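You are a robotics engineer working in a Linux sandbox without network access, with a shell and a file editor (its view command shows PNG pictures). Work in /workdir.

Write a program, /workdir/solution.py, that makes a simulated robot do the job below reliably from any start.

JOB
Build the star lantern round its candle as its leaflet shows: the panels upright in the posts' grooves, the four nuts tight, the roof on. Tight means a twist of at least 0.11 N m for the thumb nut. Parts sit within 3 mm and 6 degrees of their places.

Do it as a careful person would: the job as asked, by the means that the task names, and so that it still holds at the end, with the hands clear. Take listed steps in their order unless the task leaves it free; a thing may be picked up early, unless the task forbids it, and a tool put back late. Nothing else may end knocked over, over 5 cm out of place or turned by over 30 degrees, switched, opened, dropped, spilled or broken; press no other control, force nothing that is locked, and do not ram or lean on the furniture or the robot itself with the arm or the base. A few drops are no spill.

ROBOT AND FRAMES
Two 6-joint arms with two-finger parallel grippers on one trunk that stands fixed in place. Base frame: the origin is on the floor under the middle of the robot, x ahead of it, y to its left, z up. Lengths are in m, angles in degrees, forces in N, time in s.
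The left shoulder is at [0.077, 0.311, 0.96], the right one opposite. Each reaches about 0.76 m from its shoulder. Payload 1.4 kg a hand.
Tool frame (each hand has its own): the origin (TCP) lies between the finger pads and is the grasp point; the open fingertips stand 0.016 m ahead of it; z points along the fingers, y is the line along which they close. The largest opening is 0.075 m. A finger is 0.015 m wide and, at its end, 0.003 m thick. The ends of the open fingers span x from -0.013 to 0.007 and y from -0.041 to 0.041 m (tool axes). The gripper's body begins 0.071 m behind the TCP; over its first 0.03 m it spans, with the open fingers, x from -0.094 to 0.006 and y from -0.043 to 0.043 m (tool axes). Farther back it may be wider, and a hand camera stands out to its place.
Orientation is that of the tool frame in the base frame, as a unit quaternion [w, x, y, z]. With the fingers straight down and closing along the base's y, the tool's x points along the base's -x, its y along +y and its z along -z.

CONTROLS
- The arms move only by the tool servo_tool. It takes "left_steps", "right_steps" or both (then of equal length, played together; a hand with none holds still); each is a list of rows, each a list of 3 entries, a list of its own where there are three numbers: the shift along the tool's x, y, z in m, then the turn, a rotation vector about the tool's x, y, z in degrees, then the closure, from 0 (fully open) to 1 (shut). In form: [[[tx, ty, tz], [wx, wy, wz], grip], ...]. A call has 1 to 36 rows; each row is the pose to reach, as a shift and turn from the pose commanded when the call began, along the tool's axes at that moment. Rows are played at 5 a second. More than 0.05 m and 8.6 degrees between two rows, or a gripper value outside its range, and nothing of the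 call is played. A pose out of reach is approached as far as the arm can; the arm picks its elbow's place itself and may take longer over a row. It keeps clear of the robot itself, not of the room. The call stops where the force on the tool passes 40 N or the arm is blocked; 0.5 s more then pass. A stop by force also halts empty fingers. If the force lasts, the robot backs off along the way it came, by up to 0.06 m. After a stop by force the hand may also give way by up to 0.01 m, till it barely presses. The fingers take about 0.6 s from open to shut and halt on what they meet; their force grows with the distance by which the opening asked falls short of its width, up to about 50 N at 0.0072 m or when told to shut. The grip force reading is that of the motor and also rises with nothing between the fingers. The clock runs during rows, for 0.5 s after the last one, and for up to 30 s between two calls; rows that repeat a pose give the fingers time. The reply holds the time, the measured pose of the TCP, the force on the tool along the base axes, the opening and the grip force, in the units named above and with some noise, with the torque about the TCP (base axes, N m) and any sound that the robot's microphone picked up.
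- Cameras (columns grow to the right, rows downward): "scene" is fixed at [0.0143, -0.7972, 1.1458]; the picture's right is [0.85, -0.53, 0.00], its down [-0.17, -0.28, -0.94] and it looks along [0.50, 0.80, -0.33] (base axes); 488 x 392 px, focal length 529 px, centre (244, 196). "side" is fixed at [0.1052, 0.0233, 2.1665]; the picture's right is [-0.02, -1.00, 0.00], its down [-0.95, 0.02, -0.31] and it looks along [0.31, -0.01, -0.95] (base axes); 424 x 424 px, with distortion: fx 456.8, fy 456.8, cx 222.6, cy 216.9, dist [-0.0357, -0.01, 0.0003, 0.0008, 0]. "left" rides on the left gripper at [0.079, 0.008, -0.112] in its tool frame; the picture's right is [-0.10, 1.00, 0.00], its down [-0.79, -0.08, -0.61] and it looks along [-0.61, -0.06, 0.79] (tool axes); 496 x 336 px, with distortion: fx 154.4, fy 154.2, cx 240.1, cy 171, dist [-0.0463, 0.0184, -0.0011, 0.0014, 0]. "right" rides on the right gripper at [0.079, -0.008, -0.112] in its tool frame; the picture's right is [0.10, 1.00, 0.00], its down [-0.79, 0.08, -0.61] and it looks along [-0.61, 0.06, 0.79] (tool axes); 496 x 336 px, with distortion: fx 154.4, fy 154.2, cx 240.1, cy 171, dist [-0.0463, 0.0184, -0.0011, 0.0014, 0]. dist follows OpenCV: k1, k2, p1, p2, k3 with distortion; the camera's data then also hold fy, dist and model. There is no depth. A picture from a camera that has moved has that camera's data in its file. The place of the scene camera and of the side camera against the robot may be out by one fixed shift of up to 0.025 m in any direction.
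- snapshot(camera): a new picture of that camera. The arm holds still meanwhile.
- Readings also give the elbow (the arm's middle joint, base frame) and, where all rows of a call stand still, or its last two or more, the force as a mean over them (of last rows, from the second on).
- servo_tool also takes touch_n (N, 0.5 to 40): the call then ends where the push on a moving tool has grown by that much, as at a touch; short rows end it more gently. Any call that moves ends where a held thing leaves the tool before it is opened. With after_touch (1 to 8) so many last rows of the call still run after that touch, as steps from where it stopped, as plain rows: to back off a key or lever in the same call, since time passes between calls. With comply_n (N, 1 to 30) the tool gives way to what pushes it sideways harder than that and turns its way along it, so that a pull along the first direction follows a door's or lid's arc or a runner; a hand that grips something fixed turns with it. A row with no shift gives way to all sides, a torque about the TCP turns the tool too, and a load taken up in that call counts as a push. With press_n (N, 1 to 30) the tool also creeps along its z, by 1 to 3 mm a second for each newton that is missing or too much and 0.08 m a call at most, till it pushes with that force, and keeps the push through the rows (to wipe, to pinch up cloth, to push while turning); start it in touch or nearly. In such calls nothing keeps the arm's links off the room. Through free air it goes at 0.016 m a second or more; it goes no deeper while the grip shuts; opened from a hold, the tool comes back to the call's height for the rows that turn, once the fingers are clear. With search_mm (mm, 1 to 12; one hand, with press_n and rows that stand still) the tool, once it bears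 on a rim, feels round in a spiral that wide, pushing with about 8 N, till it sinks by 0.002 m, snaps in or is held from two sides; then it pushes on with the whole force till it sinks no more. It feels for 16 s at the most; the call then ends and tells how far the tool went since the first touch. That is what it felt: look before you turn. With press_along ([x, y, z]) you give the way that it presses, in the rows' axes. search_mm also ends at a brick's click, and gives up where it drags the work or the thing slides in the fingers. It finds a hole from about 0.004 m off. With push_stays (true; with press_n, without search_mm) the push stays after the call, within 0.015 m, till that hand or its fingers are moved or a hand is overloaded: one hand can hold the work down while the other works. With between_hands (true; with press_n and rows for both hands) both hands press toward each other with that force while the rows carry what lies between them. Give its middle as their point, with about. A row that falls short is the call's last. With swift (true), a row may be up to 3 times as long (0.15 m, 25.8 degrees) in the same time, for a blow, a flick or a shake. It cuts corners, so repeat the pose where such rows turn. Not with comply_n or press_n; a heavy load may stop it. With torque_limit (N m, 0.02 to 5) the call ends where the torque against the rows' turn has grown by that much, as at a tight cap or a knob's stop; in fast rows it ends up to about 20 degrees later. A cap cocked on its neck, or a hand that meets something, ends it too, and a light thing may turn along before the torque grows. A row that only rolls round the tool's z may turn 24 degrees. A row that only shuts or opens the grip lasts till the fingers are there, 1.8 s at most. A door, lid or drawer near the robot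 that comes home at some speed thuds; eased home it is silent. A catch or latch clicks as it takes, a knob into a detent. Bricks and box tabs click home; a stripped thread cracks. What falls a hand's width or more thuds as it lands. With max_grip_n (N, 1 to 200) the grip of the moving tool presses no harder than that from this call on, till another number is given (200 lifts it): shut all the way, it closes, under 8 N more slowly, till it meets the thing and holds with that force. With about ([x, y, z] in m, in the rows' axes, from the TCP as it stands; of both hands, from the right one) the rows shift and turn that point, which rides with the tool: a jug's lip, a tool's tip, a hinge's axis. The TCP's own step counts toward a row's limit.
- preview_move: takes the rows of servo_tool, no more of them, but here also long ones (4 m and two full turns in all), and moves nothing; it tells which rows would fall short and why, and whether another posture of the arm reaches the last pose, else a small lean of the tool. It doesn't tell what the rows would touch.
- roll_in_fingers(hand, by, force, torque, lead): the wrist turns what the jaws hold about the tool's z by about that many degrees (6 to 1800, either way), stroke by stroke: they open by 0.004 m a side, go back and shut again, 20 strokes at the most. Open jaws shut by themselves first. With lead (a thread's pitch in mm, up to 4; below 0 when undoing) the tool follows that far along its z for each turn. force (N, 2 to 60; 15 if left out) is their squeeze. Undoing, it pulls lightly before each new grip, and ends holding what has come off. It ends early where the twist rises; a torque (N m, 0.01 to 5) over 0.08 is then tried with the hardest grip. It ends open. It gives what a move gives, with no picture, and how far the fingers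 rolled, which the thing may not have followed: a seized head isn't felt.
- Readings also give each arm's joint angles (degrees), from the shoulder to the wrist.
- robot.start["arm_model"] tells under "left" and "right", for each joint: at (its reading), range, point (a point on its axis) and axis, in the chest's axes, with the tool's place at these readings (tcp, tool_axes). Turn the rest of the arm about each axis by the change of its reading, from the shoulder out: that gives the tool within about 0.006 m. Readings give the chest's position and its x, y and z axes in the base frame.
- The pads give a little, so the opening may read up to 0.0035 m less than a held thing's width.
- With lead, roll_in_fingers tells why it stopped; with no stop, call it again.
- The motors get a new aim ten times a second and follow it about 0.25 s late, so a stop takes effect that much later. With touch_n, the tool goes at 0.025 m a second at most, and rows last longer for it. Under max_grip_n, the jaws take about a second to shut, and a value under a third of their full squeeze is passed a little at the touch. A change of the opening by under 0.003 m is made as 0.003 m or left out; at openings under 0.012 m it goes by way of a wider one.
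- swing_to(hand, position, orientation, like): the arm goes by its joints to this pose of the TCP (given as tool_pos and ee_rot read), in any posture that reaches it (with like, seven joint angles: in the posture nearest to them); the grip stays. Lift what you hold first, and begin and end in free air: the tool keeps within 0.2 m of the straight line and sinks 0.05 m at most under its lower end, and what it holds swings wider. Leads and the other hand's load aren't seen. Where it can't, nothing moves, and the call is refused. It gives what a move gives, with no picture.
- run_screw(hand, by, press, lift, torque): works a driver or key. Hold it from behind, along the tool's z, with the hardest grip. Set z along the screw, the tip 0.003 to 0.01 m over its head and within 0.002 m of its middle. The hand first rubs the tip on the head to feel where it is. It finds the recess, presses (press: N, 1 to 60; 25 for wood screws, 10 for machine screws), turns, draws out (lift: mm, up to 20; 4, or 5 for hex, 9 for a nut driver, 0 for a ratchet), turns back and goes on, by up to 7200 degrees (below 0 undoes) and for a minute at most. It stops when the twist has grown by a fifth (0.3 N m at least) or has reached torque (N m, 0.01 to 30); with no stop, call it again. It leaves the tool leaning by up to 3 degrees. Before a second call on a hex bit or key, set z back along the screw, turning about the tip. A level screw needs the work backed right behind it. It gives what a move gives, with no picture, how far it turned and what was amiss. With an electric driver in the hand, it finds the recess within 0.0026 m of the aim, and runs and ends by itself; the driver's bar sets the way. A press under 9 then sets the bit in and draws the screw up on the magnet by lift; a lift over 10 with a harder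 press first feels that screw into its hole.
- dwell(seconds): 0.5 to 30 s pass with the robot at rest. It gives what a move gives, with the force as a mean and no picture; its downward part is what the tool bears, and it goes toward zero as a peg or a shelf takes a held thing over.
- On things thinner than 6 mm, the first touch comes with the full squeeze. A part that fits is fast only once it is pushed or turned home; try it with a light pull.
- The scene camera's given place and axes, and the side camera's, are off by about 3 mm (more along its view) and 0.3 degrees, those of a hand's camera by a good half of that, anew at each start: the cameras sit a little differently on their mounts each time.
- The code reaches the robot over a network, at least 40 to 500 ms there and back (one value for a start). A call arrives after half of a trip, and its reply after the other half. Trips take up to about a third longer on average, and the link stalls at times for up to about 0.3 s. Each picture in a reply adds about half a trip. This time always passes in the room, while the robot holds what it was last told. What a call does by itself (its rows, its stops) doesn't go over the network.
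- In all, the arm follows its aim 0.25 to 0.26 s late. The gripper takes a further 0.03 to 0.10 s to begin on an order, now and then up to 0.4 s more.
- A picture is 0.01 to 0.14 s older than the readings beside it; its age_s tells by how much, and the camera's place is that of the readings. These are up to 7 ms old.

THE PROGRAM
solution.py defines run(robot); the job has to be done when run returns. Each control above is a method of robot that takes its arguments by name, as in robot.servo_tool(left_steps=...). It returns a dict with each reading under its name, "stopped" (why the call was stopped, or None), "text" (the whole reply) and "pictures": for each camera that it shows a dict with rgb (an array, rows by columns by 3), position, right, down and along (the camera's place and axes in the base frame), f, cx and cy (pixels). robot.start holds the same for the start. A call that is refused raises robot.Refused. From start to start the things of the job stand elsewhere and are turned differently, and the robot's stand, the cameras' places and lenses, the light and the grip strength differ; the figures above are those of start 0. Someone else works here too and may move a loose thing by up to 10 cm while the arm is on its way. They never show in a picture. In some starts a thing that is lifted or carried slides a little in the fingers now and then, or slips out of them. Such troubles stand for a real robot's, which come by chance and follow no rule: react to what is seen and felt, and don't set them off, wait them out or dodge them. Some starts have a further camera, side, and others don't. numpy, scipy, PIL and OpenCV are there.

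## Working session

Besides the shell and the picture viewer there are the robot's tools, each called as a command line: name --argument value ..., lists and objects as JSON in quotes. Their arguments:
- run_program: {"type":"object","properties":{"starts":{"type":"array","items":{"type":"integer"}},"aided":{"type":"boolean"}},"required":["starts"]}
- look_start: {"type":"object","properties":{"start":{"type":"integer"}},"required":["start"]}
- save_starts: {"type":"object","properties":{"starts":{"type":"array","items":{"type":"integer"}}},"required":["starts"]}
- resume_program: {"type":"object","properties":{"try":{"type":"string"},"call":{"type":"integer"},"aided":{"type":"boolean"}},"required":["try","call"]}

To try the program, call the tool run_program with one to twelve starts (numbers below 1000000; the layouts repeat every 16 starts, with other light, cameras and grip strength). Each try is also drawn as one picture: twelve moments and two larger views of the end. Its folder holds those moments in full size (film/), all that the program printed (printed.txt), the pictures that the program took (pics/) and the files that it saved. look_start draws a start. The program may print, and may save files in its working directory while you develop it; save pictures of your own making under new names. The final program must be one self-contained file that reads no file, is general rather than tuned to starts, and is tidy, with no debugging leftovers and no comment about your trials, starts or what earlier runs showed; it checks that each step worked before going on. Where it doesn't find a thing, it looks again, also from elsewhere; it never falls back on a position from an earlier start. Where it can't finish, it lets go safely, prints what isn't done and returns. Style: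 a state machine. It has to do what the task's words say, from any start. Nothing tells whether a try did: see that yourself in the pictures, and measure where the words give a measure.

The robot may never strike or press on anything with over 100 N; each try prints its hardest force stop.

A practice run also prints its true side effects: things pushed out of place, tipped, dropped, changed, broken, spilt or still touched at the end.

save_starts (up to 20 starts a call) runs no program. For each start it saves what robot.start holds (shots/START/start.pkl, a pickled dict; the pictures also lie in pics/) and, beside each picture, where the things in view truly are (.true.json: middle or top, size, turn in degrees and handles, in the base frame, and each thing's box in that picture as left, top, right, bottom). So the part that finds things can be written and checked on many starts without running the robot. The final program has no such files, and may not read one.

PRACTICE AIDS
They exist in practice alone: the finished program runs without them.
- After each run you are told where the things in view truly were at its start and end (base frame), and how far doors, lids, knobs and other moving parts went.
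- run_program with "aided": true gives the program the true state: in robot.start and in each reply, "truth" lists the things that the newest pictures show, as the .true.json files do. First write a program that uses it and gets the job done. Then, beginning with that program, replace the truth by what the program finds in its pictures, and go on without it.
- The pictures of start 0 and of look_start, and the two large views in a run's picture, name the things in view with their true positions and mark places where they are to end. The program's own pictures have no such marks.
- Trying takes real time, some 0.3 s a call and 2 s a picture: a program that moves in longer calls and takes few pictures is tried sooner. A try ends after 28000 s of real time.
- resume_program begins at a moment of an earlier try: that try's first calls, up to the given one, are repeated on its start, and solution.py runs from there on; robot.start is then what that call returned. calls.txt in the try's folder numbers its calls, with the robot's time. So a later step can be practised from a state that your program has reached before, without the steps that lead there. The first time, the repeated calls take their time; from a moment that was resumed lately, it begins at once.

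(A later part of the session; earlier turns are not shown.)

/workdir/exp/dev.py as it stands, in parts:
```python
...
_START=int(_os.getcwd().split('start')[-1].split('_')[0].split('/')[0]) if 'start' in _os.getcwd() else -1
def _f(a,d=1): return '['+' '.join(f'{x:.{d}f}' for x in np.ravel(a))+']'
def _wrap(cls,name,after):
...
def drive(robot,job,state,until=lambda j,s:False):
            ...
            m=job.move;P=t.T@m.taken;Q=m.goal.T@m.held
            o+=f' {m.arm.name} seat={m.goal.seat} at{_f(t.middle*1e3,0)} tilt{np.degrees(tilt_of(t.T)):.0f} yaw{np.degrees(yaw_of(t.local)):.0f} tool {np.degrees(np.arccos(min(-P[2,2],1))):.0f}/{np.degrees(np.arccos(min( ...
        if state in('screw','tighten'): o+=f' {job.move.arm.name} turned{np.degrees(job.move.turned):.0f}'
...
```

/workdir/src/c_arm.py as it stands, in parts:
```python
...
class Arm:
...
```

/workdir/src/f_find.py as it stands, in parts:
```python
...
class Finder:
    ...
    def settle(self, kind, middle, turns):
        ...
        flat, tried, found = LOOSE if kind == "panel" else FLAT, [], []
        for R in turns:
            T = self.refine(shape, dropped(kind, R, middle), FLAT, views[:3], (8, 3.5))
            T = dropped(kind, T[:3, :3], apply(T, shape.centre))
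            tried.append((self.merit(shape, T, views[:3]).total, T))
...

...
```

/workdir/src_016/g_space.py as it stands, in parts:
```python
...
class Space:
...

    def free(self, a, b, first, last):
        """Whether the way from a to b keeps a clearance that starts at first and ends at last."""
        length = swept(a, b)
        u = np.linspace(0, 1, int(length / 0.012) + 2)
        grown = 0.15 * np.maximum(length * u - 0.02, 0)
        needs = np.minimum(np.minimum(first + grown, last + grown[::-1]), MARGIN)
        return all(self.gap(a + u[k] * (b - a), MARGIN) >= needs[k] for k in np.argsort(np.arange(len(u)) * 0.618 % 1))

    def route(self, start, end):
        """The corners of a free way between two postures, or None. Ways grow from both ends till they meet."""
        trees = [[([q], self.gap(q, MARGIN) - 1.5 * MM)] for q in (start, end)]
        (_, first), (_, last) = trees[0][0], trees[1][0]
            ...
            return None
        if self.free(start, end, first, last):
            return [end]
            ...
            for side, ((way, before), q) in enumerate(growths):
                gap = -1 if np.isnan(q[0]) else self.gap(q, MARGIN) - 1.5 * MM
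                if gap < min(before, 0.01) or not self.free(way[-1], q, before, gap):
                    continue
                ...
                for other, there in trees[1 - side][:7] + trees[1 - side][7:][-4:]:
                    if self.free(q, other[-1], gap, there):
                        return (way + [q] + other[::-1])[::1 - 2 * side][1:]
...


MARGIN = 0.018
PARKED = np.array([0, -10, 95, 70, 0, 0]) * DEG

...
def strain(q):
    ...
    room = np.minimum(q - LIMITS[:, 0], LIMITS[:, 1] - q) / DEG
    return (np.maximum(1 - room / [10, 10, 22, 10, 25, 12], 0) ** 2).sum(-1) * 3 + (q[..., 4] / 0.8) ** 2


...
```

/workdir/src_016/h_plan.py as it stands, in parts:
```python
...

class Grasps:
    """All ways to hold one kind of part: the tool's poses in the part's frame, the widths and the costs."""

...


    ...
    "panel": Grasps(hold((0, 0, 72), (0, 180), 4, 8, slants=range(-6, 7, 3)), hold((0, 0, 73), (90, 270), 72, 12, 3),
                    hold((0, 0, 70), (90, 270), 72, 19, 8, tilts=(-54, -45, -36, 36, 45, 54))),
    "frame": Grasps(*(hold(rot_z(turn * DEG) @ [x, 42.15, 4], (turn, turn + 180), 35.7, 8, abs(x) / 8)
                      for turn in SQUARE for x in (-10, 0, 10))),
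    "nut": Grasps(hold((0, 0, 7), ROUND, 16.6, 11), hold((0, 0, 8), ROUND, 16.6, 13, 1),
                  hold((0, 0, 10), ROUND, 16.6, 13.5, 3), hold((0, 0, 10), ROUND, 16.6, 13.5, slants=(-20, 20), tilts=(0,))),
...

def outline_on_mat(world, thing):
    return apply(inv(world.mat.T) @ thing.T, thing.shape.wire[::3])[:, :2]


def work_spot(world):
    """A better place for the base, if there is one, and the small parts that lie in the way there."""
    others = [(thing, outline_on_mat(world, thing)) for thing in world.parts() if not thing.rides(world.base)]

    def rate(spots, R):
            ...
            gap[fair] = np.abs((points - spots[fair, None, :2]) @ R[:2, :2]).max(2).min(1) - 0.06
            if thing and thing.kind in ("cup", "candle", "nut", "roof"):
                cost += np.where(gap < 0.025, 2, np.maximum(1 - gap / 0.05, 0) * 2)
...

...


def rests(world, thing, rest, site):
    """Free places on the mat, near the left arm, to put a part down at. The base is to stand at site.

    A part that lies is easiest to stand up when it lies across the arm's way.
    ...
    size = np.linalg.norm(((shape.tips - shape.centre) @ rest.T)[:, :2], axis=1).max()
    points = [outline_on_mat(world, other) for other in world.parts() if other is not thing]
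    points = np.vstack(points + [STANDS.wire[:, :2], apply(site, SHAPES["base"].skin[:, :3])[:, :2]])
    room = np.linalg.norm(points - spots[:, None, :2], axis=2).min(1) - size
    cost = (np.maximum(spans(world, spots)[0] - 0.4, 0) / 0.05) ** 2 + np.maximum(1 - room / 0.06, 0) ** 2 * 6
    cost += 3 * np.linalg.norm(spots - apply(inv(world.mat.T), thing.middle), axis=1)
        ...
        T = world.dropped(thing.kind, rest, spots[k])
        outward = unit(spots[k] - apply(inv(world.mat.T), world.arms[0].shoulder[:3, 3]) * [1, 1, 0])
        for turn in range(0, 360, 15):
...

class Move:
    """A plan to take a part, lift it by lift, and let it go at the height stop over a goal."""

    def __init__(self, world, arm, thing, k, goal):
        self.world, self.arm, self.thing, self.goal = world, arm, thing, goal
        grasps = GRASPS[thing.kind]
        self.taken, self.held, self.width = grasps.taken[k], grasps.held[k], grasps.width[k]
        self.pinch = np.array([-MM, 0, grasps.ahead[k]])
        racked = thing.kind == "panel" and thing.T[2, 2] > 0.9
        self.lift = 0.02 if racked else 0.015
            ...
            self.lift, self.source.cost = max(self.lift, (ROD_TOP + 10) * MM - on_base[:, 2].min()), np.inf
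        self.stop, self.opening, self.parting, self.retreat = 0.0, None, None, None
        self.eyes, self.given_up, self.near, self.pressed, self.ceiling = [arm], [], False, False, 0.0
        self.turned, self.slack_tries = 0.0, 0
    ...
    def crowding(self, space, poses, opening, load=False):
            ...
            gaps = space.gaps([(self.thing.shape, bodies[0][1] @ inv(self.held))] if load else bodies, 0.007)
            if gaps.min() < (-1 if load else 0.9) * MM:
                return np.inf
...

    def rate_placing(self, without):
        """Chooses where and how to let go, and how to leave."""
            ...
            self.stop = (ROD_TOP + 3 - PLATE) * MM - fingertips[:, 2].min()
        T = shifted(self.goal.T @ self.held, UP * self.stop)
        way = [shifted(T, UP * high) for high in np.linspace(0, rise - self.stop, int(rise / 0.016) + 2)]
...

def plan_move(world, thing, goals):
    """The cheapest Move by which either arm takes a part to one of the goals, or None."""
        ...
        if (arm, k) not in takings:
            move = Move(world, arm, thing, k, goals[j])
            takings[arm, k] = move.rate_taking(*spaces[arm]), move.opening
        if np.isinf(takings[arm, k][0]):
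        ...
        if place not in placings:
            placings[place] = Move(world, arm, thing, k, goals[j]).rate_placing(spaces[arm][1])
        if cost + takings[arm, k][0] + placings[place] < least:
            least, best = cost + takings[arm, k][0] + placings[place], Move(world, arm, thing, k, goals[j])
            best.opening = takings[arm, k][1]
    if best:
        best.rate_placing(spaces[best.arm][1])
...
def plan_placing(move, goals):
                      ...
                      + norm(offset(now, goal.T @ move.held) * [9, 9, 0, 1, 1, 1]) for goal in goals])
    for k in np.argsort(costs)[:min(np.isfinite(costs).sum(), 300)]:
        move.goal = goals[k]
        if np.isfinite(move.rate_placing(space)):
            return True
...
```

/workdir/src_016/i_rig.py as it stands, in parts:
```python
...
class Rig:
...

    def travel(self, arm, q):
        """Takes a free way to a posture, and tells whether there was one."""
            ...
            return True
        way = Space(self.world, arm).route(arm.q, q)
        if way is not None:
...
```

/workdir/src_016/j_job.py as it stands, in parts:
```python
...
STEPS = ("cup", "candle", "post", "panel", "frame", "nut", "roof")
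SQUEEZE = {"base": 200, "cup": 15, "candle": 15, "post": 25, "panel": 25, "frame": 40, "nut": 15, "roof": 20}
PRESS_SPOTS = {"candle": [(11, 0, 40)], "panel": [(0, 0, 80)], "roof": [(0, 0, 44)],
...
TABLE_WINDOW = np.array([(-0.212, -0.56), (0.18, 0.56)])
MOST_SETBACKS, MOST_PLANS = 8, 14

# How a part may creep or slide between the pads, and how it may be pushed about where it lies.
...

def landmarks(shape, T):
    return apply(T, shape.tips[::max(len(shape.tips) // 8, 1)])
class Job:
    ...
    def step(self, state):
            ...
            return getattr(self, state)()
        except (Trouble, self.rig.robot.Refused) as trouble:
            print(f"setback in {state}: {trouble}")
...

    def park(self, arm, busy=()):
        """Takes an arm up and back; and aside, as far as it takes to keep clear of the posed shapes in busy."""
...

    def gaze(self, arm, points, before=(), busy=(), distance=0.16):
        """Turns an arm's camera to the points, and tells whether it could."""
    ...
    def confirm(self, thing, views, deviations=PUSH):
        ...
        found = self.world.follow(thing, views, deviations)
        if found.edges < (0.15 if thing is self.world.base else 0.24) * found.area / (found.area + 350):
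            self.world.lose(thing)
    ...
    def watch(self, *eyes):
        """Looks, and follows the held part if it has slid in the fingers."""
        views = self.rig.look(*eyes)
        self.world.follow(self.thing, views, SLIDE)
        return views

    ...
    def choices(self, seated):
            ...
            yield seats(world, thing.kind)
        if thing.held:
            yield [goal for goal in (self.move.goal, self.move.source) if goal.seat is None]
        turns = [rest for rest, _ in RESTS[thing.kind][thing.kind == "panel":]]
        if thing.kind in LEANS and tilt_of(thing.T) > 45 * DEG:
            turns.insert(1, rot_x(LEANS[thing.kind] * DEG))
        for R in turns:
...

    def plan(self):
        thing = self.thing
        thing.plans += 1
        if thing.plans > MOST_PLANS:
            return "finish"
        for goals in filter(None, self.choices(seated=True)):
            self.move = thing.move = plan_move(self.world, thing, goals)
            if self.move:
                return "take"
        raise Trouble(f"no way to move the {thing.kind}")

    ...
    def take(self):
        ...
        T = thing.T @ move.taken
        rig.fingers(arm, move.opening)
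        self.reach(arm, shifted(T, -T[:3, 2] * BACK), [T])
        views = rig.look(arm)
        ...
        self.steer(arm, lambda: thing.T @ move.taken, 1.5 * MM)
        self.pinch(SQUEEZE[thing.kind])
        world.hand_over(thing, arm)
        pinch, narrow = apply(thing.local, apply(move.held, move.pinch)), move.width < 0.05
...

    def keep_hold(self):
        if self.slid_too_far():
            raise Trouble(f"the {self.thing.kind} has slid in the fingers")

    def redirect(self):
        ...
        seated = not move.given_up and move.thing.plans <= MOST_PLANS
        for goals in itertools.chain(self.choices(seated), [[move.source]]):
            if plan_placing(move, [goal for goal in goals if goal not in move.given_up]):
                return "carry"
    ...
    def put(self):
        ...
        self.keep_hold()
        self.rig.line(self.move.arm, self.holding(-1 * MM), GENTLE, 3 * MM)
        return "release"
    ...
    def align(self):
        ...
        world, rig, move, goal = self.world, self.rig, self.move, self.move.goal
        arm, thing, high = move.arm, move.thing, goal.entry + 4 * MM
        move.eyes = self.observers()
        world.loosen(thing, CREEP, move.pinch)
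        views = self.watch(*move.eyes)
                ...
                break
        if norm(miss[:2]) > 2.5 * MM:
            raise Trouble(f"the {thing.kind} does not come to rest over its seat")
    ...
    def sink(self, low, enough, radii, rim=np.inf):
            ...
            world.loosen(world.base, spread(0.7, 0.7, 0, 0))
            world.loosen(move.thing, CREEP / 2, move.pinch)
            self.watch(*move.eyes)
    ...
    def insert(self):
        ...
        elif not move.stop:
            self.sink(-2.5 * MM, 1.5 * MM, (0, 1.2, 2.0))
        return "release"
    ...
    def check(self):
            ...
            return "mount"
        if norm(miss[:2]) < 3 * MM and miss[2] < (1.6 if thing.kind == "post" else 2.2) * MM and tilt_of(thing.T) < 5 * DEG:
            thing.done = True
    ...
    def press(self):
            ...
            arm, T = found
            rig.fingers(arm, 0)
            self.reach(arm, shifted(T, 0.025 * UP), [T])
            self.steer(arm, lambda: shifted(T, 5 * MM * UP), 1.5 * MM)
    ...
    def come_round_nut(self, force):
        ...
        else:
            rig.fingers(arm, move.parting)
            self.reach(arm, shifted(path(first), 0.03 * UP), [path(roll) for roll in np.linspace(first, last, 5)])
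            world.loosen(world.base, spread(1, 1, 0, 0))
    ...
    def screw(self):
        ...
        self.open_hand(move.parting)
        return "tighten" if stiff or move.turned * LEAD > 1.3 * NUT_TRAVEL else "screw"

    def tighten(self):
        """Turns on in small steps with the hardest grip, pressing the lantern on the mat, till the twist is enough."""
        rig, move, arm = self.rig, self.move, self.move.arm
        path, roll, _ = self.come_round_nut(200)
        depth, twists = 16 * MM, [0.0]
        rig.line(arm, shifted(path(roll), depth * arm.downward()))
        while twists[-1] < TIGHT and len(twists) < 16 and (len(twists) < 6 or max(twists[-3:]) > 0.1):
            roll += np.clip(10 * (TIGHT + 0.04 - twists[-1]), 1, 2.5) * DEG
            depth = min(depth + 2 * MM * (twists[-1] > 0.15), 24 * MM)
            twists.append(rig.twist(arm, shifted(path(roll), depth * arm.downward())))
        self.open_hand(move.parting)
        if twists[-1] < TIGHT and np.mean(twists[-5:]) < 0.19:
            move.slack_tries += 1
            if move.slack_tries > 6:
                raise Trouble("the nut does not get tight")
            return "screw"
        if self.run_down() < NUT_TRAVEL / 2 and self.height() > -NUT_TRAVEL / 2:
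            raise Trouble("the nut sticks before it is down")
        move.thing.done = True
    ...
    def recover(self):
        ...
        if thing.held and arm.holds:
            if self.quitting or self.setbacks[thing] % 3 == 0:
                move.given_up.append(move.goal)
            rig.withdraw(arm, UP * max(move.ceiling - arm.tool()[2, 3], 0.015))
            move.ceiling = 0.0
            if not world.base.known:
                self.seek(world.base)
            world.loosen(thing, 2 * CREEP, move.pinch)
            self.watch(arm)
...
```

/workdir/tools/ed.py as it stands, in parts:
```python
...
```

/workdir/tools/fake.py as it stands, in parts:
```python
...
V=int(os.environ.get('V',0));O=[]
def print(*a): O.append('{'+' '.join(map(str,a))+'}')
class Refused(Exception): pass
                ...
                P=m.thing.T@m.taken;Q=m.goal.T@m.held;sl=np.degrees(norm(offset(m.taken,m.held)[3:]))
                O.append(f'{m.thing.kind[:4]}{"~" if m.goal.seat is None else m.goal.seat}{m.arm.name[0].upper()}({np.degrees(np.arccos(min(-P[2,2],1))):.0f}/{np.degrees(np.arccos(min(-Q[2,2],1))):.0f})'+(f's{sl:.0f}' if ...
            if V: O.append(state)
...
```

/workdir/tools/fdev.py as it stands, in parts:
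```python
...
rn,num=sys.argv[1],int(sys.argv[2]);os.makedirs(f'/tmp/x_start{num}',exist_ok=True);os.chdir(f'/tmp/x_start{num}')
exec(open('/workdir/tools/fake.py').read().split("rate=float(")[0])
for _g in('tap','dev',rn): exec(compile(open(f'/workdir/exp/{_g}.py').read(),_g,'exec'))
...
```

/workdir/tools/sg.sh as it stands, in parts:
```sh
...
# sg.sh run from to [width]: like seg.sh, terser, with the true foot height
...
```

```bash
cd /workdir; cat > /tmp/e3.py <<'E'
exec(open('/workdir/tools/ed.py').read())
# ---- plan
sub('h',('''class Grasps:
''','''def shallow_hold(point, turns, width, depth, cost, tilts, lying=0):
    """Ways to pinch a flat part off the mat, with the fingertips' lowest corner so far below the point."""
    rows = []
    for tilt in tilts:
        lean = (tilt - lying * np.sign(tilt)) * DEG
        ahead = max((x + 1) * np.tan(lean) + z for x, z in ((7, 16), (-5, 16), (-13, 6))) - depth / np.cos(lean)
        rows += hold(point, turns, width, ahead, cost, tilts=(tilt,))
    return rows


class Grasps:
'''),
('''                    hold((0, 0, 70), (90, 270), 72, 19, 8, tilts=(-54, -45, -36, 36, 45, 54))),
''','''                    shallow_hold((0, 0, 68), (90, 270), 72, 0, 8, (-63, -54, -45, 54, 63, 72), lying=90),
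                    shallow_hold((0, 0, 40), (90, 270), 72, 0, 8, (-110, -90, -70, -50, 70, 90, 110, 130), lying=90)),
'''),
('''                      for turn in SQUARE for x in (-10, 0, 10))),
''','''                      for turn in SQUARE for x in (-10, 0, 10)),
                    *(shallow_hold(rot_z(turn * DEG) @ [0, 42.15, 4], (turn, turn + 180), 35.7, 2, 4, range(-30, 31, 10))
                      for turn in SQUARE)),
'''),
('''def outline_on_mat(world, thing):
    return apply(inv(world.mat.T) @ thing.T, thing.shape.wire[::3])[:, :2]
''','''def footprints(world, but):
    """The other parts with their outlines on the mat. A missing one may still be where it was last seen."""
    return [(thing, apply(inv(world.mat.T) @ thing.T if thing.known else thing.last_seen, thing.shape.wire[::3])[:, :2])
            for thing in world.things[1:] if not thing.rides(but) and (thing.known or thing.last_seen is not None)]
'''),
('''    others = [(thing, outline_on_mat(world, thing)) for thing in world.parts() if not thing.rides(world.base)]
''','''    others = footprints(world, world.base)
'''),
('''            if thing and thing.kind in ("cup", "candle", "nut", "roof"):''','''            if thing and thing.known and thing.kind in LEANS:'''),
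('''def rests(world, thing, rest, site):
    """Free places on the mat, near the left arm, to put a part down at. The base is to stand at site.
''','''def rests(world, thing, rest, site, arm):
    """Free places on the mat, near an arm, to put a part down at. The base is to stand at site.
'''),
('''    points = [outline_on_mat(world, other) for other in world.parts() if other is not thing]
''','''    points = [points for _, points in footprints(world, thing)]
'''),
('''spans(world, spots)[0] - 0.4, 0)''','''spans(world, spots)[world.arms.index(arm)] - 0.4, 0)'''),
('''world.arms[0].shoulder[:3, 3]) * [1, 1, 0])''','''arm.shoulder[:3, 3]) * [1, 1, 0])'''),
('''    """A plan to take a part, lift it by lift, and let it go at the height stop over a goal."""

    def __init__(self, world, arm, thing, k, goal):
        self.world, self.arm, self.thing, self.goal = world, arm, thing, goal
''','''    """A plan to take a part, lift it by lift, and let it go at the height stop over a goal.

    In a lenient one the fingers may graze things, and the part may be left to slide or sink the last bit.
    """

    def __init__(self, world, arm, thing, k, goal, lenient=False):
        self.world, self.arm, self.thing, self.goal, self.lenient = world, arm, thing, goal, lenient
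'''),
('''        self.stop, self.opening, self.parting, self.retreat = 0.0, None, None, None
''','''        if (np.abs(apply(self.source.local, thing.shape.tips)[:, :2]) > np.array(MAT_HALF) * MM - 4 * MM).any():
            self.source.cost = np.inf
        self.cost, self.stop, self.opening, self.parting, self.retreat = np.inf, 0.0, None, None, None
'''),
('''            if gaps.min() < (-1 if load else 0.9) * MM:''','''            if gaps.min() < (-1 if load or self.lenient else 0.9) * MM:'''),
)
cut('h','    def rate_placing(self','        T = shifted(self.goal.T @ self.held, UP * self.stop)','''    def stops(self):
        """The heights over the goal to let go at, best first. Fingers on a panel's edges have to stay over the rods."""
        if self.goal.seat is None:
            return [0.0, 5 * MM, 10 * MM][:1 + 2 * (self.lenient and not self.goal.entry)]
        if self.thing.kind != "panel":
            return [0.0]
        fingertips = apply(self.held, corners((-5 * MM, 0, 0.016), (7 * MM, 0, 0.016)))
        over_rods = min((ROD_TOP + 3 - PLATE) * MM - fingertips[:, 2].min(), self.goal.entry - 0.02)
        return [over_rods] if self.width > 0.05 else [0.0, over_rods][:1 + self.lenient]

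    def rate_placing(self, without):
        """Chooses where and how to let go."""
        self.parting = self.opened(3 * MM)
        for rank, self.stop in enumerate(self.stops()):
            cost = self.rate_letting_go(without)
            if np.isfinite(cost):
                return cost + 3 * rank
        return np.inf

    def rate_letting_go(self, without):
        """Chooses how to leave."""
        kind, seated, rise = self.thing.kind, self.goal.seat is not None, self.goal.rise
''')
sub('h',('def plan_move(world, thing, goals):','def plan_move(world, thing, goals, lenient):'),
('''            move = Move(world, arm, thing, k, goals[j])
''','''            move = Move(world, arm, thing, k, goals[j], lenient)
'''),
('''Move(world, arm, thing, k, goals[j]).rate_placing''','''Move(world, arm, thing, k, goals[j], lenient).rate_placing'''),
('''            least, best = cost + takings[arm, k][0] + placings[place], Move(world, arm, thing, k, goals[j])
            best.opening = takings[arm, k][1]
''','''            least, best = cost + takings[arm, k][0] + placings[place], Move(world, arm, thing, k, goals[j], lenient)
            best.cost, best.opening = least, takings[arm, k][1]
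'''),
('''    for k in np.argsort(costs)[:min(np.isfinite(costs).sum(), 300)]:
        move.goal = goals[k]
''','''    for move.lenient, k in itertools.product((False, True), np.argsort(costs)[:min(np.isfinite(costs).sum(), 200)]):
        move.goal = goals[k]
'''))
# ---- space
sub('g',('''    def free(self, a, b, first, last):
        """Whether the way from a to b keeps a clearance that starts at first and ends at last."""
''','''    def free(self, a, b, first, last, margin):
        """Whether the way from a to b keeps a clearance that starts at first, grows to margin and ends at last."""
'''),
('''        grown = 0.15 * np.maximum(length * u - 0.02, 0)
        needs = np.minimum(np.minimum(first + grown, last + grown[::-1]), MARGIN)
        return all(self.gap(a + u[k] * (b - a), MARGIN) >= needs[k]''','''        grown = margin / 0.12 * np.maximum(length * u - 0.02, 0)
        needs = np.minimum(np.minimum(first + grown, last + grown[::-1]), margin)
        return all(self.gap(a + u[k] * (b - a), margin) >= needs[k]'''),
('def route(self, start, end):','def route(self, start, end, margin):'),
('[[([q], self.gap(q, MARGIN) - 1.5 * MM)] for','[[([q], self.gap(q, margin) - 1.5 * MM)] for'),
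('self.free(start, end, first, last)','self.free(start, end, first, last, margin)'),
('else self.gap(q, MARGIN) - 1.5 * MM','else self.gap(q, margin) - 1.5 * MM'),
('self.free(way[-1], q, before, gap)','self.free(way[-1], q, before, gap, margin)'),
('self.free(q, other[-1], gap, there)','self.free(q, other[-1], gap, there, margin)'),
('MARGIN = 0.018\n','MARGIN, NARROW_MARGIN = 0.018, 0.007\n'))
sub('i',('def travel(self, arm, q):','def travel(self, arm, q, margin=MARGIN):'),('.route(arm.q, q)','.route(arm.q, q, margin)'))
# ---- job
cut('j','    def park(self','    def gaze(self','''    def park(self, arm, busy=(), asides=(-5, 20, 40, 60, 80)):
        """Takes an arm up and back; and aside, as far as it takes to keep clear of the posed shapes in busy."""
        for margin, aside in itertools.product((MARGIN, NARROW_MARGIN), asides):
            q = PARKED + np.array([arm.side * aside, -0.3 * max(aside, 0), 0, 0, 0, 0]) * DEG
            with contextlib.suppress(FellShort):
                if (all(gap_between(*body, *part, 0.05) >= 0.05 for body in busy for part in arm.bodies(q))
                        and self.rig.travel(arm, q, margin)):
                    return
        raise Trouble(f"the {arm.name} arm finds no way back")

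    def reach(self, arm, T, later=()):
        """Takes an arm to a pose. The other one gives way, also for the poses that come later."""
        other, qs = self.world.other(arm), [self.rig.posture(arm, each) for each in (T, *later)]
        busy = [body for q in qs for body in arm.bodies(q)]
        near = any(gap_between(*body, *part, 0.04) < 0.04 for body in busy for part in other.bodies())
        with contextlib.suppress(FellShort):
            if not near and self.rig.travel(arm, qs[0]):
                return
        busy += arm.bodies(np.r_[qs[0][0], PARKED[1:]])
        self.park(other, busy)
        with contextlib.suppress(FellShort):
            if self.rig.travel(arm, qs[0]):
                return
        self.park(other, busy, (60, 80, 40))
        if not (self.rig.travel(arm, qs[0]) or self.rig.travel(arm, qs[0], NARROW_MARGIN)):
            raise Trouble("there is no free way")

    def ready_fingers(self, arm, opening):
        """Sets the opening of the empty hand, in a place where its fingers have room for that."""
        space = Space(self.world, arm, alone=True)
        gaps = [space.gaps(arm.bodies(arm.q, each)[:1], 0.01).min() for each in np.linspace(arm.opening, opening, 6)]
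        if min(gaps) < min(gaps[0] - MM, 0.008):
            self.park(arm)
        self.rig.fingers(arm, opening)

''')
sub('j',
('''"post": 25, "panel": 25, "frame": 40, "nut": 15, "roof": 20}''','''"post": 25, "panel": 25, "frame": 40, "nut": 40, "roof": 40}
# The height over its seat, in mm, up to which a part is seen as home.
HOME = {"cup": 2.2, "candle": 2.5, "post": 2.0, "panel": 3.5, "frame": 2.2, "roof": 2.2}'''),
('''MOST_SETBACKS, MOST_PLANS = 8, 14
''','''MOST_SETBACKS, MOST_PLANS, AWKWARD = 10, 18, 14
'''),
('''        except (Trouble, self.rig.robot.Refused) as trouble:''','''        except Exception as trouble:'''),
('''        if found.edges < (0.15 if thing is self.world.base else 0.24) * found.area / (found.area + 350):''',
'''        if found.edges < (0.15 if thing is self.world.base or found.tones > 0.7 else 0.24) * found.area / (found.area + 350):'''),
('''        views = self.rig.look(*eyes)
        self.world.follow(self.thing, views, SLIDE)
''','''        views = self.rig.look(*eyes)
        self.world.follow(self.thing, views, give(self.thing, SLIDE))
'''),
('''def landmarks(shape, T):''','''def give(thing, deviations):
    """The roof, which is held by its round knob, may also spin."""
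    return np.r_[deviations[:3], np.full(3, deviations[4])] if thing.kind == "roof" else deviations


def landmarks(shape, T):'''),
('world.loosen(thing, CREEP, move.pinch)','world.loosen(thing, give(thing, CREEP), move.pinch)'),
('world.loosen(move.thing, CREEP / 2, move.pinch)','world.loosen(move.thing, give(move.thing, CREEP / 2), move.pinch)'),
('world.loosen(thing, 2 * CREEP, move.pinch)','world.loosen(thing, give(thing, 2 * CREEP), move.pinch)'),
('''        for R in turns:
            yield rests(world, thing, R, (self.site or world.base).local)
''','''        if thing.held:
            turns.append((inv(world.mat.T) @ thing.T)[:3, :3])
        for R, arm in itertools.product(turns, world.arms[:1 + thing.held]):
            yield rests(world, thing, R, (self.site or world.base).local, arm)
'''),
('''        for goals in filter(None, self.choices(seated=True)):
            self.move = thing.move = plan_move(self.world, thing, goals)
            if self.move:
                return "take"
''','''        for lenient in (False, True)[thing.plans > 3:]:
            moves = filter(None, (plan_move(self.world, thing, goals, lenient) for goals in self.choices(True) if goals))
            move = next(moves, None)
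            if move and move.goal.entry and move.cost > AWKWARD and thing.kind in LEANS and thing.plans == 1:
                move = min([move, *itertools.islice(moves, 1)], key=lambda move: (tilt_of(move.goal.T) > 0.1, move.cost))
            if move:
                self.move = thing.move = move
                return "take"
'''),
('''    def plan(self):
''','''    def plan(self):
        """Plans the part's move. If its way to the seat is awkward, it is first put down in a better place."""
'''),
('''        rig.fingers(arm, move.opening)
        self.reach(arm, shifted(T, -T[:3, 2] * BACK), [T])''','''        self.ready_fingers(arm, move.opening)
        self.reach(arm, shifted(T, -T[:3, 2] * BACK), [T])'''),
('''        self.pinch(SQUEEZE[thing.kind])
''','''        if thing.kind == "panel" and tilt_of(thing.T) > 60 * DEG:
            rig.line(arm, shifted(thing.T @ move.taken, 4 * MM * arm.downward() - 2 * MM * UP), UPRIGHT)
        self.pinch(SQUEEZE[thing.kind])
'''),
('''    def keep_hold(self):
''','''    def keep_hold(self):
        self.move.lenient = True
'''),
('''        for goals in itertools.chain(self.choices(seated), [[move.source]]):
''','''        for goals in itertools.chain(self.choices(seated), [[move.source]]):
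'''),
('self.holding(-1 * MM), GENTLE, 3 * MM)','self.holding(self.move.stop - MM), GENTLE, 3 * MM)'),
('arm, thing, high = move.arm, move.thing, goal.entry + 4 * MM','arm, thing, high = move.arm, move.thing, goal.entry + 6 * MM'),
('if norm(miss[:2]) > 2.5 * MM:','if norm(miss[:2]) > 4 * MM:'),
('self.sink(-2.5 * MM, 1.5 * MM, (0, 1.2, 2.0))','self.sink(-2.5 * MM, (HOME[kind] - 0.3) * MM, (0, 1.2, 2.0))'),
('''        if norm(miss[:2]) < 3 * MM and miss[2] < (1.6 if thing.kind == "post" else 2.2) * MM and tilt_of(thing.T) < 5 * DEG:''',
'''        if norm(miss[:2]) < 3 * MM and miss[2] < (HOME[thing.kind] + 1.5 * move.pressed) * MM and tilt_of(thing.T) < 5 * DEG:'''),
('''            rig.fingers(arm, 0)
''','''            self.ready_fingers(arm, 0)
'''),
('''            rig.fingers(arm, move.parting)
            self.reach(''','''            self.ready_fingers(arm, move.parting)
            self.reach('''),
('move.turned * LEAD > 1.3 * NUT_TRAVEL','move.turned * LEAD > 1.03 * NUT_TRAVEL'),
('''            if self.quitting or self.setbacks[thing] % 3 == 0:
                move.given_up.append(move.goal)
            rig.withdraw(arm, UP * max(move.ceiling - arm.tool()[2, 3], 0.015))
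            move.ceiling = 0.0
''','''            if self.quitting or self.setbacks[thing] % {"cup": 1, "nut": 1, "panel": np.inf}.get(thing.kind, 3) == 0:
                move.given_up.append(move.goal)
            ceiling, move.ceiling = move.ceiling, 0.0
            if ceiling:
                rig.withdraw(arm, UP * max(ceiling - arm.tool()[2, 3], 0.015))
'''))
cut('j','    def tighten(self','            move.slack_tries += 1','''    def tighten(self):
        """Turns on in small steps with the hardest grip, pressing the lantern on the mat, till the twist is enough.

        The pads slip round the nut until they bear on its flats, so a slack start tells nothing.
        """
        rig, move, arm = self.rig, self.move, self.move.arm
        path, first, last = self.come_round_nut(200)
        roll, depth, twists = first, 16 * MM, [0.0] * 3
        rig.line(arm, shifted(path(roll), depth * arm.downward()))
        while twists[-1] < TIGHT and roll < min(first + (100 if max(twists[-3:]) > 0.1 else 55) * DEG, last):
            roll += np.clip(10 * (TIGHT + 0.04 - twists[-1]), 1, 2.5) * DEG
            depth = min(depth + 2 * MM * (twists[-1] > 0.15), 24 * MM)
            twists.append(rig.twist(arm, shifted(path(roll), depth * arm.downward())))
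            if np.mean(twists[-6:]) > 0.2:
                break
        self.open_hand(move.parting)
        if twists[-1] < TIGHT and np.convolve(twists, np.ones(4) / 4).max() < 0.2:
''')
sub('/workdir/exp/dev.py',("def _f(a,d=1)","""_pr=print
def print(*a):
    import sys
    e=sys.exc_info()[1]
    _pr(*a,*(['CRASH',_tb.format_exc()[-900:]] if e is not None and not isinstance(e,Trouble) else []))
def _f(a,d=1)"""),("stop{m.stop*1e3:.0f}'","stop{m.stop*1e3:.0f} c{m.cost:.0f}{\"L\"*m.lenient}'"))
sub('/workdir/tools/fake.py',("def print(*a): O.append('{'+' '.join(map(str,a))+'}')","def print(*a): e=sys.exc_info()[1];O.append('{'+' '.join(map(str,a))+(traceback.format_exc()[-900:] if e is not None and not isinstance(e,Trouble) else '')+'}')"),
("+(f's{sl:.0f}' if sl>1 else '')","+f'c{m.cost:.0f}'+'l'*m.lenient+(f's{sl:.0f}' if sl>1 else '')"))
E
python /tmp/e3.py && export OMP_NUM_THREADS=1 OPENBLAS_NUM_THREADS=1 && (python tools/fake.py 0 0 1 2 3 4 5 6 7 > /tmp/f0.txt 2>&1 & python tools/fake.py 0 8 9 10 11 12 13 14 15 > /tmp/f1.txt 2>&1; wait; cat /tmp/f0.txt /tmp/f1.txt | sed -E 's/<[lr][0-9]+> //g')
```

```text
0 nut~L(0/0)c2 base~R(10/10)c0 @415,124,-0 cup0L(18/18)c1 cand0L(6/6)c1 post0L(6/6)c1 post1L(12/12)c1 post3L(24/24)c2 post2L(24/24)c2 pane0L(0/0)c0 pane3L(7/6)c1s3 pane2L(18/18)c5E34 pane1L(30/30)c6E35 fram0R(24/24)c2 nut0L(0/0)c1 nut1R(12/12)c1 nut2R(24/24)c3 nut3L(54/54)c9 roof0R(17/30)c2 {the lantern is built} | t=2030 n=910 cpu=33 mem=207
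1 base~L(10/10)c0 @418,139,2 cup0L(18/18)c1 cand0L(6/6)c1 post0L(0/0)c1 post1L(0/0)c1 post3L(18/18)c1 post2L(18/18)c1 pane0L(0/0)c0 pane2L(12/12)c1 pane3L(31/30)c4s6 pane1L(30/30)c6E35 fram0R(24/24)c2 nut0L(0/0)c1 nut1L(0/0)c1 nut2L(6/6)c1 nut3L(12/12)c1 roof0R(30/30)c2 {the lantern is built} | t=1927 n=877 cpu=24 mem=207
2 base~L(0/0)c0 @365,18,-0 cup0L(18/18)c1 cand~L(37/54)c12 cand0L(6/6)c0 post3L(0/0)c1 post0L(6/6)c1 post2L(12/12)c1 post1L(18/18)c1 pane2L(6/6)c0 pane3L(6/6)c0 pane0L(12/12)c1 pane1L(13/12)c3s6 fram0R(0/0)c0 nut0R(0/0)c1 nut1R(0/0)c1 nut3R(0/0)c1 nut2R(12/12)c1 roof0R(6/6)c0 {the lantern is built} | t=2035 n=909 cpu=25 mem=211
3 cup~L(22/6)c1 base~L(10/10)c1 @367,67,1 cup0L(18/18)c1 cand0L(6/6)c0 post3L(0/0)c1 post0L(6/6)c1 post2L(12/12)c1 post1L(12/12)c1 pane3L(0/0)c0 pane2L(0/0)c0 pane0L(6/6)c0 pane1L(8/6)c2s6 fram0R(6/6)c1 nut0R(0/0)c1 nut1R(6/6)c1 nut3R(12/12)c1 nut2R(18/18)c3 roof0R(12/12)c1 {the lantern is built} | t=1956 n=898 cpu=27 mem=213
4 cand~L(0/0)c2 base~L(0/0)c0 @411,127,0 cup0L(18/18)c1 cand0L(6/6)c1 post1L(0/0)c1 post2L(0/0)c1 post0L(18/18)c1 post3L(18/18)c1 pane1L(0/0)c0 pane3L(12/12)c1 pane0L(25/24)c4s6 pane2L(30/30)c6E35 fram0R(24/24)c2 nut0L(0/0)c1 nut1L(12/12)c2 nut2R(12/12)c1 nut3L(24/24)c3 roof0R(30/30)c2 {the lantern is built} | t=1997 n=904 cpu=29 mem=213
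5 cup~L(0/0)c1 cand~L(0/0)c1 nut~L(17/18)c4 base~L(0/0)c0 @415,136,0 cup0L(18/18)c1 cand0L(6/6)c1 post0L(0/0)c1 post1L(0/0)c1 post3L(18/18)c1 post2L(18/18)c1 pane0L(0/0)c0 pane2L(12/12)c1 pane3L(31/30)c4s6 pane1L(30/30)c6E35 fram0R(24/24)c2 nut1L(0/0)c1 nut0L(0/0)c1 nut3L(12/12)c1 nut2R(24/24)c3 roof0L(30/30)c2 {the lantern is built} | t=2099 n=948 cpu=30 mem=217
6 cand~L(0/0)c1 base~L(20/20)c1 @415,138,0 cup0L(18/18)c1 cand0L(6/6)c1 post1L(0/0)c1 post2L(6/6)c1 post0L(18/18)c1 post3L(24/24)c2 pane1L(0/0)c0 pane0L(7/6)c1s3 pane3L(18/18)c5E34 pane2L(30/30)c6E35 fram0R(24/24)c2 nut0L(0/0)c1 nut1L(0/0)c1 nut2R(12/12)c2 nut3R(24/24)c3 roof0R(30/30)c2 {the lantern is built} | t=1973 n=899 cpu=24 mem=217
7 cand~L(0/0)c1 nut~L(0/0)c2 base~L(10/10)c1 @380,79,-16 cup0L(18/18)c1 cand0L(6/6)c1 post2L(0/0)c1 post3L(0/0)c1 post1L(12/12)c1 post0L(18/18)c1 pane2L(0/0)c0 pane1L(6/6)c0 pane3L(7/6)c1s3 pane0L(24/24)c5E35 fram0R(6/6)c1 nut1L(0/0)c1 nut3R(0/0)c1 nut0R(6/6)c1 nut2R(18/18)c3 roof0R(18/18)c1 {the lantern is built} | t=2039 n=924 cpu=31 mem=217
8 base~R(0/0)c0 @357,22,-0 cup0L(9/18)c1 cand0R(6/6)c0 post1L(0/0)c1 post2R(12/12)c1 post0L(18/18)c1 post3L(24/24)c2 pane0L(6/6)c0 pane1L(6/6)c0 pane2L(12/12)c1 pane3L(19/18)c3s6 fram0R(0/0)c0 nut0L(0/0)c1 nut1R(0/0)c1 nut2R(0/0)c1 nut3R(0/0)c1 roof0R(6/6)c0 {the lantern is built} | t=1887 n=882 cpu=27 mem=120
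9 base~L(0/0)c0 @412,120,-1 cup0L(18/18)c1 cand0L(6/6)c1 post1L(6/6)c1 post2L(12/12)c1 post0L(24/24)c2 post3L(24/24)c2 pane1L(0/0)c0 pane0L(7/6)c1s3 pane3L(18/18)c5E34 pane2L(30/30)c6E35 fram0R(18/18)c1 nut1L(12/12)c2 nut2R(12/12)c1 nut3R(24/24)c3 nut0L(60/60)c8 roof0R(30/30)c2 {the lantern is built} | t=1938 n=882 cpu=25 mem=129
10 cup~L(0/0)c1 cand~L(0/0)c1 base~L(10/10)c0 @409,128,1 cup0L(18/18)c1 cand0L(6/6)c1 post0L(0/0)c1 post3L(0/0)c1 post~L(18/18)c2 post1L(6/6)c1 post2L(18/18)c1 pane0L(0/0)c0 pane3L(0/0)c0 pane2L(13/12)c3s6 pane1L(30/30)c6E35 fram0R(18/18)c2 nut1L(0/0)c1 nut0L(12/12)c1 nut2R(24/24)c3 nut3R(36/36)c4 roof0R(30/30)c2 {the lantern is built} | t=2089 n=954 cpu=28 mem=224
11 cup~L(0/0)c1 base~L(0/0)c0 @265,12,-0 cup0L(18/18)c2 cand0R(6/6)c0 post0L(0/0)c1 post3L(0/0)c1 post2L(0/0)c1 post1L(6/6)c1 pane3L(0/0)c0 pane2L(0/0)c0 pane1L(6/6)c0 pane0L(6/6)c0 fram0R(0/0)c0 nut0L(0/0)c1 nut3L(0/0)c1 nut1R(12/12)c1 nut2L(0/0)c1 roof0R(0/0)c0 {the lantern is built} | t=1988 n=908 cpu=32 mem=224
12 base~R(0/0)c0 @359,-7,1 cup0L(18/18)c1 cand0L(6/6)c0 post0L(0/0)c1 post1L(12/12)c1 post3L(12/12)c1 post2L(18/18)c2 pane0L(6/6)c0 pane3L(6/6)c0 pane2L(12/12)c1 pane1L(19/18)c2s6 fram0R(0/0)c1 nut0L(0/0)c1 nut1R(0/0)c1 nut2R(0/0)c1 nut3R(12/12)c1 roof0R(0/0)c0 {the lantern is built} | t=1893 n=878 cpu=22 mem=224
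13 nut~L(0/0)c2 nut~L(0/0)c3 base~R(0/0)c0 @365,62,0 cup0R(18/18)c1 cand0L(6/6)c0 post0L(0/0)c1 post1L(6/6)c1 post3L(12/12)c1 post2L(18/18)c2 pane0L(0/0)c0 pane3L(0/0)c0 pane1L(7/6)c1s3 pane2L(19/18)c3s6 fram0R(6/6)c1 nut1L(0/0)c1 nut0L(0/0)c1 nut2R(6/6)c1 nut3R(24/24)c3 roof0R(12/12)c1 {the lantern is built} | t=2014 n=929 cpu=40 mem=234
14 cand~L(0/0)c2 base~R(10/10)c0 @407,130,0 cup0L(18/18)c1 cand0L(6/6)c1 post2L(6/6)c1 post3L(12/12)c1 post1L(24/24)c2 post0L(24/24)c2 pane2L(0/0)c0 pane0L(6/6)c1 pane1L(6/0)c2s6 pane3L(30/30)c6E35 fram0R(24/24)c2 nut3R(12/12)c1 nut0R(24/24)c3 nut2R(24/24)c3 nut~R(0/0)c3 nut1L(0/0)c1 roof0R(30/30)c2 {the lantern is built} | t=2048 n=930 cpu=28 mem=234
15 base~L(20/20)c1 @419,151,1 cup0L(18/18)c1 cand0L(6/6)c1 post0L(0/0)c1 post1L(12/12)c1 post3L(24/24)c2 post2L(30/30)c3 pane0L(0/0)c0 pane3L(7/6)c1s3 pane2L(24/24)c5E35 pane1L(30/30)c6E35 fram0R(30/30)c2 nut0L(0/0)c1 nut1R(18/18)c2 nut2R(30/30)c3 nut~R(24/41)c11 nut3L(7/18)c1 roof0R(30/30)c3 {the lantern is built} | t=1979 n=896 cpu=25 mem=234
```

```bash
cd /workdir; diff -rq src src_016; grep -n "AWKWARD" src/j_job.py; grep -nE "take nut|setback|carry nut" runs/016_start62/out.txt | sed -E 's/ r=[0-9]+ cpu=[0-9]+//' | cut -c1-140 | tail -22; ls runs/016_start62/*.pkl | wc -l
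```

```text
Files src/c_arm.py and src_016/c_arm.py differ
Files src/d_view.py and src_016/d_view.py differ
Files src/f_find.py and src_016/f_find.py differ
Files src/g_space.py and src_016/g_space.py differ
Files src/h_plan.py and src_016/h_plan.py differ
Files src/i_rig.py and src_016/i_rig.py differ
Files src/j_job.py and src_016/j_job.py differ
17:MOST_SETBACKS, MOST_PLANS, AWKWARD = 10, 18, 14
310:            if move and move.goal.entry and move.cost > AWKWARD and thing.kind in LEANS and thing.plans == 1:
640:#993 t=2053 take nut right seat=2 at[446 -311 758] tilt0 yaw-0 tool 24/24 slant0 open29 stop0
647:#1002 t=2071 carry nut seat=2
648:setback in carry: stopped in row 5 (right hand): the held thing left the tool; the commanded pose is now the measured one
660:#1019 t=2103 take nut right seat=2 at[459 -350 758] tilt0 yaw2 tool 24/24 slant0 open29 stop0
667:#1028 t=2120 carry nut seat=2
671:setback in align: out of reach
675:#1039 t=2150 carry nut seat=None
685:#1051 t=2172 take nut right seat=2 at[462 -350 758] tilt0 yaw-2 tool 24/24 slant0 open29 stop0
692:#1060 t=2191 carry nut seat=2
761:#1201 t=2536 take nut right seat=1 at[452 -295 758] tilt90 yaw-174 tool 18/72 slant0 open29 stop0
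769:#1213 t=2564 carry nut seat=1
773:setback in align: the base is not where it was
780:#1227 t=2612 carry nut seat=None
790:#1239 t=2637 take nut right seat=1 at[453 -295 758] tilt90 yaw-174 tool 18/72 slant0 open29 stop0
799:#1253 t=2669 carry nut seat=1
803:setback in align: the base is not where it was
810:#1266 t=2714 carry nut seat=1
814:setback in align: the base is not where it was
821:#1278 t=2754 carry nut seat=1
909:setback in insert: the roof does not go in
930:setback in insert: the roof does not go in
951:setback in insert: the roof does not go in
177
```

```bash
cd /workdir; export OMP_NUM_THREADS=1 OPENBLAS_NUM_THREADS=1; sed -i 's/AWKWARD = 10, 18, 14/AWKWARD = 10, 18, 5/' src/j_job.py; tools/sg.sh 016_start62 1019 1040; cat > tools/rs.py <<'E'
exec(open('/workdir/tools/p1.py').read().split("def do(")[0])
def rs(run,n):
    job,state=restore(f'/workdir/runs/{run}/s{n:04d}.pkl')
    for a in job.world.arms: a.__dict__.setdefault('mat_colours',[])
    for t in job.world.things:
        if t.move: t.move.__dict__.setdefault('lenient',False)
    return job,state
E
cat > /tmp/a.py <<'E'
exec(open('/workdir/tools/rs.py').read())
for n in (1019,1028,1060):
    job,st=rs('016_start62',n);m=job.move;a=m.arm
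    print(st,[np.degrees(a.solve(shifted(m.goal.T@m.held,UP*h))).round(0) for h in (0,m.goal.rise)],m.pinch)
print(sorted(os.listdir('/workdir/runs/016_start48'))[-22:])
for run,n in (('016_start48',1337),):
  f=sorted(glob.glob(f'/workdir/runs/{run}/s*.pkl'));f=[x for x in f if int(x[-8:-4])>=n][0]
  job,st=rs(run,int(f[-8:-4]));t0=time.time();print(st,job.redirect(),job.move.goal.seat,job.move.lenient,job.move.stop,time.time()-t0)
for run in ('016_start52','016_start59'):
  L=open(f'/workdir/runs/{run}/out.txt').read().split('\n');i=[k for k,l in enumerate(L) if 'no place' in l][0];n=int([l for l in L[i:] if l[:1]=='#'][0].split()[0][1:])
  job,st=rs(run,n);t0=time.time();job.move.given_up=[];print(run,n,st,job.redirect(),job.move.goal.seat,job.move.lenient,job.move.stop,time.time()-t0)
E
python /tmp/a.py 2>&1 | tail -20
```

```text
L1019 r m57,82 T472 -334 y144 t0 z749
#1019 t=2103 take nut right seat=2 at[459 -350 758] tilt0 yaw2 tool 24/24 slant0 open29 stop0
L1022 r grasp[-2.1 1.1 -46.2 -0.3 -0.6 -0.5] m58,78 T472 -334 y144 t0 z749
L1024 r grasp[-1.1 0 0 0.1 -0.1 0.3] m54,77 T472 -334 y144 t0 z749
M1026 [] [79.4 -513.1 -98.1] aim[-2.4 0.2 -5.1] F[-1 -0 -1]
M1027 [0] [80.7 -513.1 -97.5] aim[-1.1 0.3 -0.4] F[0 1 -1]
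L1028 r g[81.1 -513.1 -97.3 -0.2 -0.2 -61.0] in[-0.3 0.1 -0.3 0 -0.3 0] m46,76 T471 -334 y149 t1 z763
L1033 rl g[1.0 -0.4 13.8 0.4 -0.2 -0.2] in[-0.5 0.1 -0.4 -0.1 -1.0 0] m34,69 T372 174 y-150 t1 z874
L1036 rl g[-0.7 0 4.5 0.1 0 0.1] in[-0.5 0 -0.4 -0.1 -1.5 0] m28,71 T371 174 y-150 t2 z865
!align: out of reach
L1037 r g[-0.6 -0.1 3.8 0.2 -0.2 0.2] in[-0.5 0 -0.1 -0.1 -1.7 0] m31,72 T371 174 y-150 t2 z865
#1039 t=2150 redirect nut
#1040 t=2158 put nut
take [array([57., 61., 35., 58.,  0.,  6.]), array([57., 63., 28., 63.,  0.,  6.])] [-0.001  0.     0.013]
carry [array([57., 61., 35., 58.,  0.,  6.]), array([57., 63., 28., 63.,  0.,  6.])] [-0.001  0.     0.013]
carry [array([57., 61., 34., 58.,  0.,  6.]), array([57., 63., 27., 64.,  0.,  6.])] [-0.001  0.     0.013]
['s1157.pkl', 's1161.pkl', 's1170.pkl', 's1172.pkl', 's1183.pkl', 's1185.pkl', 's1190.pkl', 's1273.pkl', 's1315.pkl', 's1324.pkl', 's1328.pkl', 's1337.pkl', 's1340.pkl', 's1342.pkl', 's1344.pkl', 's1346.pkl', 's1348.pkl', 's1350.pkl', 's1352.pkl', 's1354.pkl', 's1360.pkl', 'solution.py']
recover carry 0 True 0.0 0.06924748420715332
016_start52 490 recover carry 0 True 0.0 0.08379387855529785
016_start59 761 recover carry 0 False 0.0 0.03124833106994629
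```

```bash
cd /workdir; export OMP_NUM_THREADS=1 OPENBLAS_NUM_THREADS=1; cat > /tmp/e.py <<'E'
exec(open('/workdir/tools/ed.py').read())
sub('g',('''    return (np.maximum(1 - room / [10, 10, 22, 10, 25, 12], 0) ** 2).sum(-1) * 3 + (q[..., 4] / 0.8) ** 2
''','''    stretched = np.maximum(8 - room[..., 2], 0)
    return (np.maximum(1 - room / [10, 10, 22, 10, 25, 12], 0) ** 2).sum(-1) * 3 + (q[..., 4] / 0.8) ** 2 + stretched
'''))
E
python /tmp/e.py; (python tools/fake.py 0 0 2 4 5 6 > /tmp/f0.txt 2>&1 & python tools/fake.py 0 9 10 13 14 15 > /tmp/f1.txt 2>&1; wait; cat /tmp/f0.txt /tmp/f1.txt | sed -E 's/(cup0|post[0-3])[LR][^ ]* //g')
```

```text
0 nut~L(0/0)c2 base~R(10/10)c0 @415,124,-0 cand0L(6/6)c1 pane0L(0/0)c0 pane3L(7/6)c1s3 pane2L(18/18)c5E34 pane1L(30/30)c6E35 fram0R(24/24)c2 nut0L(0/0)c1 <l228> nut1R(12/12)c1 <l228> nut2R(24/24)c3 <l228> nut~R(0/0)c3 nut3L(0/0)c1 <l228> roof0R(17/30)c2 {the lantern is built} | t=2064 n=928 cpu=40 mem=213
2 base~L(0/0)c0 @365,18,-0 cand~L(26/51)c8 cand0L(9/6)c0 pane2L(6/6)c0 pane3L(6/6)c0 pane0L(12/12)c1 pane1L(13/12)c3s6 fram0R(0/0)c0 nut0R(0/0)c1 <l228> nut1R(0/0)c1 <r228> nut3R(0/0)c1 <l228> nut2R(12/12)c1 <l228> roof0R(6/6)c0 {the lantern is built} | t=2037 n=910 cpu=39 mem=213
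4 cand~L(0/0)c2 base~L(0/0)c0 @411,127,0 cand0L(6/6)c1 pane1L(0/0)c0 pane3L(12/12)c1 pane0L(25/24)c4s6 pane2L(30/30)c6E35 fram0R(24/24)c2 nut0L(0/0)c1 <l228> nut1L(12/12)c2 <l228> nut2R(12/12)c1 <l228> nut3L(24/24)c3 <l228> roof0R(30/30)c2 {the lantern is built} | t=1997 n=904 cpu=28 mem=214
5 cup~L(0/0)c1 cand~L(0/0)c1 nut~L(17/18)c4 base~L(0/0)c0 @415,136,0 cand0L(6/6)c1 pane0L(0/0)c0 pane2L(12/12)c1 pane3L(31/30)c4s6 pane1L(30/30)c6E35 fram0R(24/24)c2 nut1L(0/0)c1 <l228> nut0L(0/0)c1 <l228> nut3L(12/12)c1 <l228> nut2R(24/24)c3 <l228> roof0L(30/30)c2 {the lantern is built} | t=2099 n=948 cpu=40 mem=218
6 cand~L(0/0)c1 base~L(20/20)c1 @415,138,0 cand0L(6/6)c1 pane1L(0/0)c0 pane0L(7/6)c1s3 pane3L(18/18)c5E34 pane2L(30/30)c6E35 fram0R(24/24)c2 nut0L(0/0)c1 <l228> nut1L(0/0)c1 <l228> nut2R(12/12)c2 <l228> nut3R(24/24)c3 <l228> roof0R(30/30)c2 {the lantern is built} | t=1973 n=899 cpu=34 mem=218
9 base~L(0/0)c0 @412,120,-1 cand0L(6/6)c1 pane1L(0/0)c0 pane0L(7/6)c1s3 pane3L(18/18)c5E34 pane2L(30/30)c6E35 fram0R(18/18)c1 nut1L(12/12)c2 <l228> nut2R(12/12)c1 <l228> nut3R(24/24)c3 <l228> nut~R(0/0)c3 nut0L(0/0)c1 <l228> roof0R(30/30)c2 {the lantern is built} | t=1969 n=899 cpu=33 mem=224
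10 cup~L(0/0)c1 cand~L(0/0)c1 base~L(10/10)c0 @409,128,1 cand0L(6/6)c1 post~L(18/18)c2 pane0L(0/0)c0 pane3L(0/0)c0 pane2L(13/12)c3s6 pane1L(30/30)c6E35 fram0R(18/18)c2 nut1L(0/0)c1 <l228> nut0L(12/12)c1 <l228> nut2R(24/24)c3 <l228> nut3R(36/36)c4 <l228> roof0R(30/30)c2 {the lantern is built} | t=2089 n=954 cpu=35 mem=224
13 nut~L(0/0)c2 nut~L(0/0)c3 base~R(0/0)c0 @365,62,0 cand0L(6/6)c0 pane0L(0/0)c0 pane3L(0/0)c0 pane1L(7/6)c1s3 pane2L(19/18)c3s6 fram0R(6/6)c1 nut1L(0/0)c1 <l228> nut0L(0/0)c1 <l228> nut2R(6/6)c1 <l228> nut3R(24/24)c3 <l228> roof0R(12/12)c1 {the lantern is built} | t=2015 n=929 cpu=46 mem=224
14 cand~L(0/0)c2 base~R(10/10)c0 @407,130,0 cand0L(6/6)c1 pane2L(0/0)c0 pane0L(6/6)c1 pane1L(6/0)c2s6 pane3L(30/30)c6E35 fram0R(24/24)c2 nut3R(12/12)c1 <l228> nut0R(24/24)c3 <l228> nut2R(24/24)c3 <l228> nut~R(0/0)c3 nut1L(0/0)c1 <l228> roof0R(30/30)c2 {the lantern is built} | t=2048 n=930 cpu=39 mem=224
15 base~L(20/20)c1 @419,151,1 cand0L(6/6)c1 pane0L(0/0)c0 pane3L(7/6)c1s3 pane2L(24/24)c5E35 pane1L(30/30)c6E35 fram0R(30/30)c2 nut0L(0/0)c1 <l228> nut1R(18/18)c2 <l228> nut2R(30/30)c3 <l228> nut~R(24/41)c11 nut3L(7/18)c1 <l228> roof0R(30/30)c3 {the lantern is built} | t=1979 n=896 cpu=37 mem=224
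```

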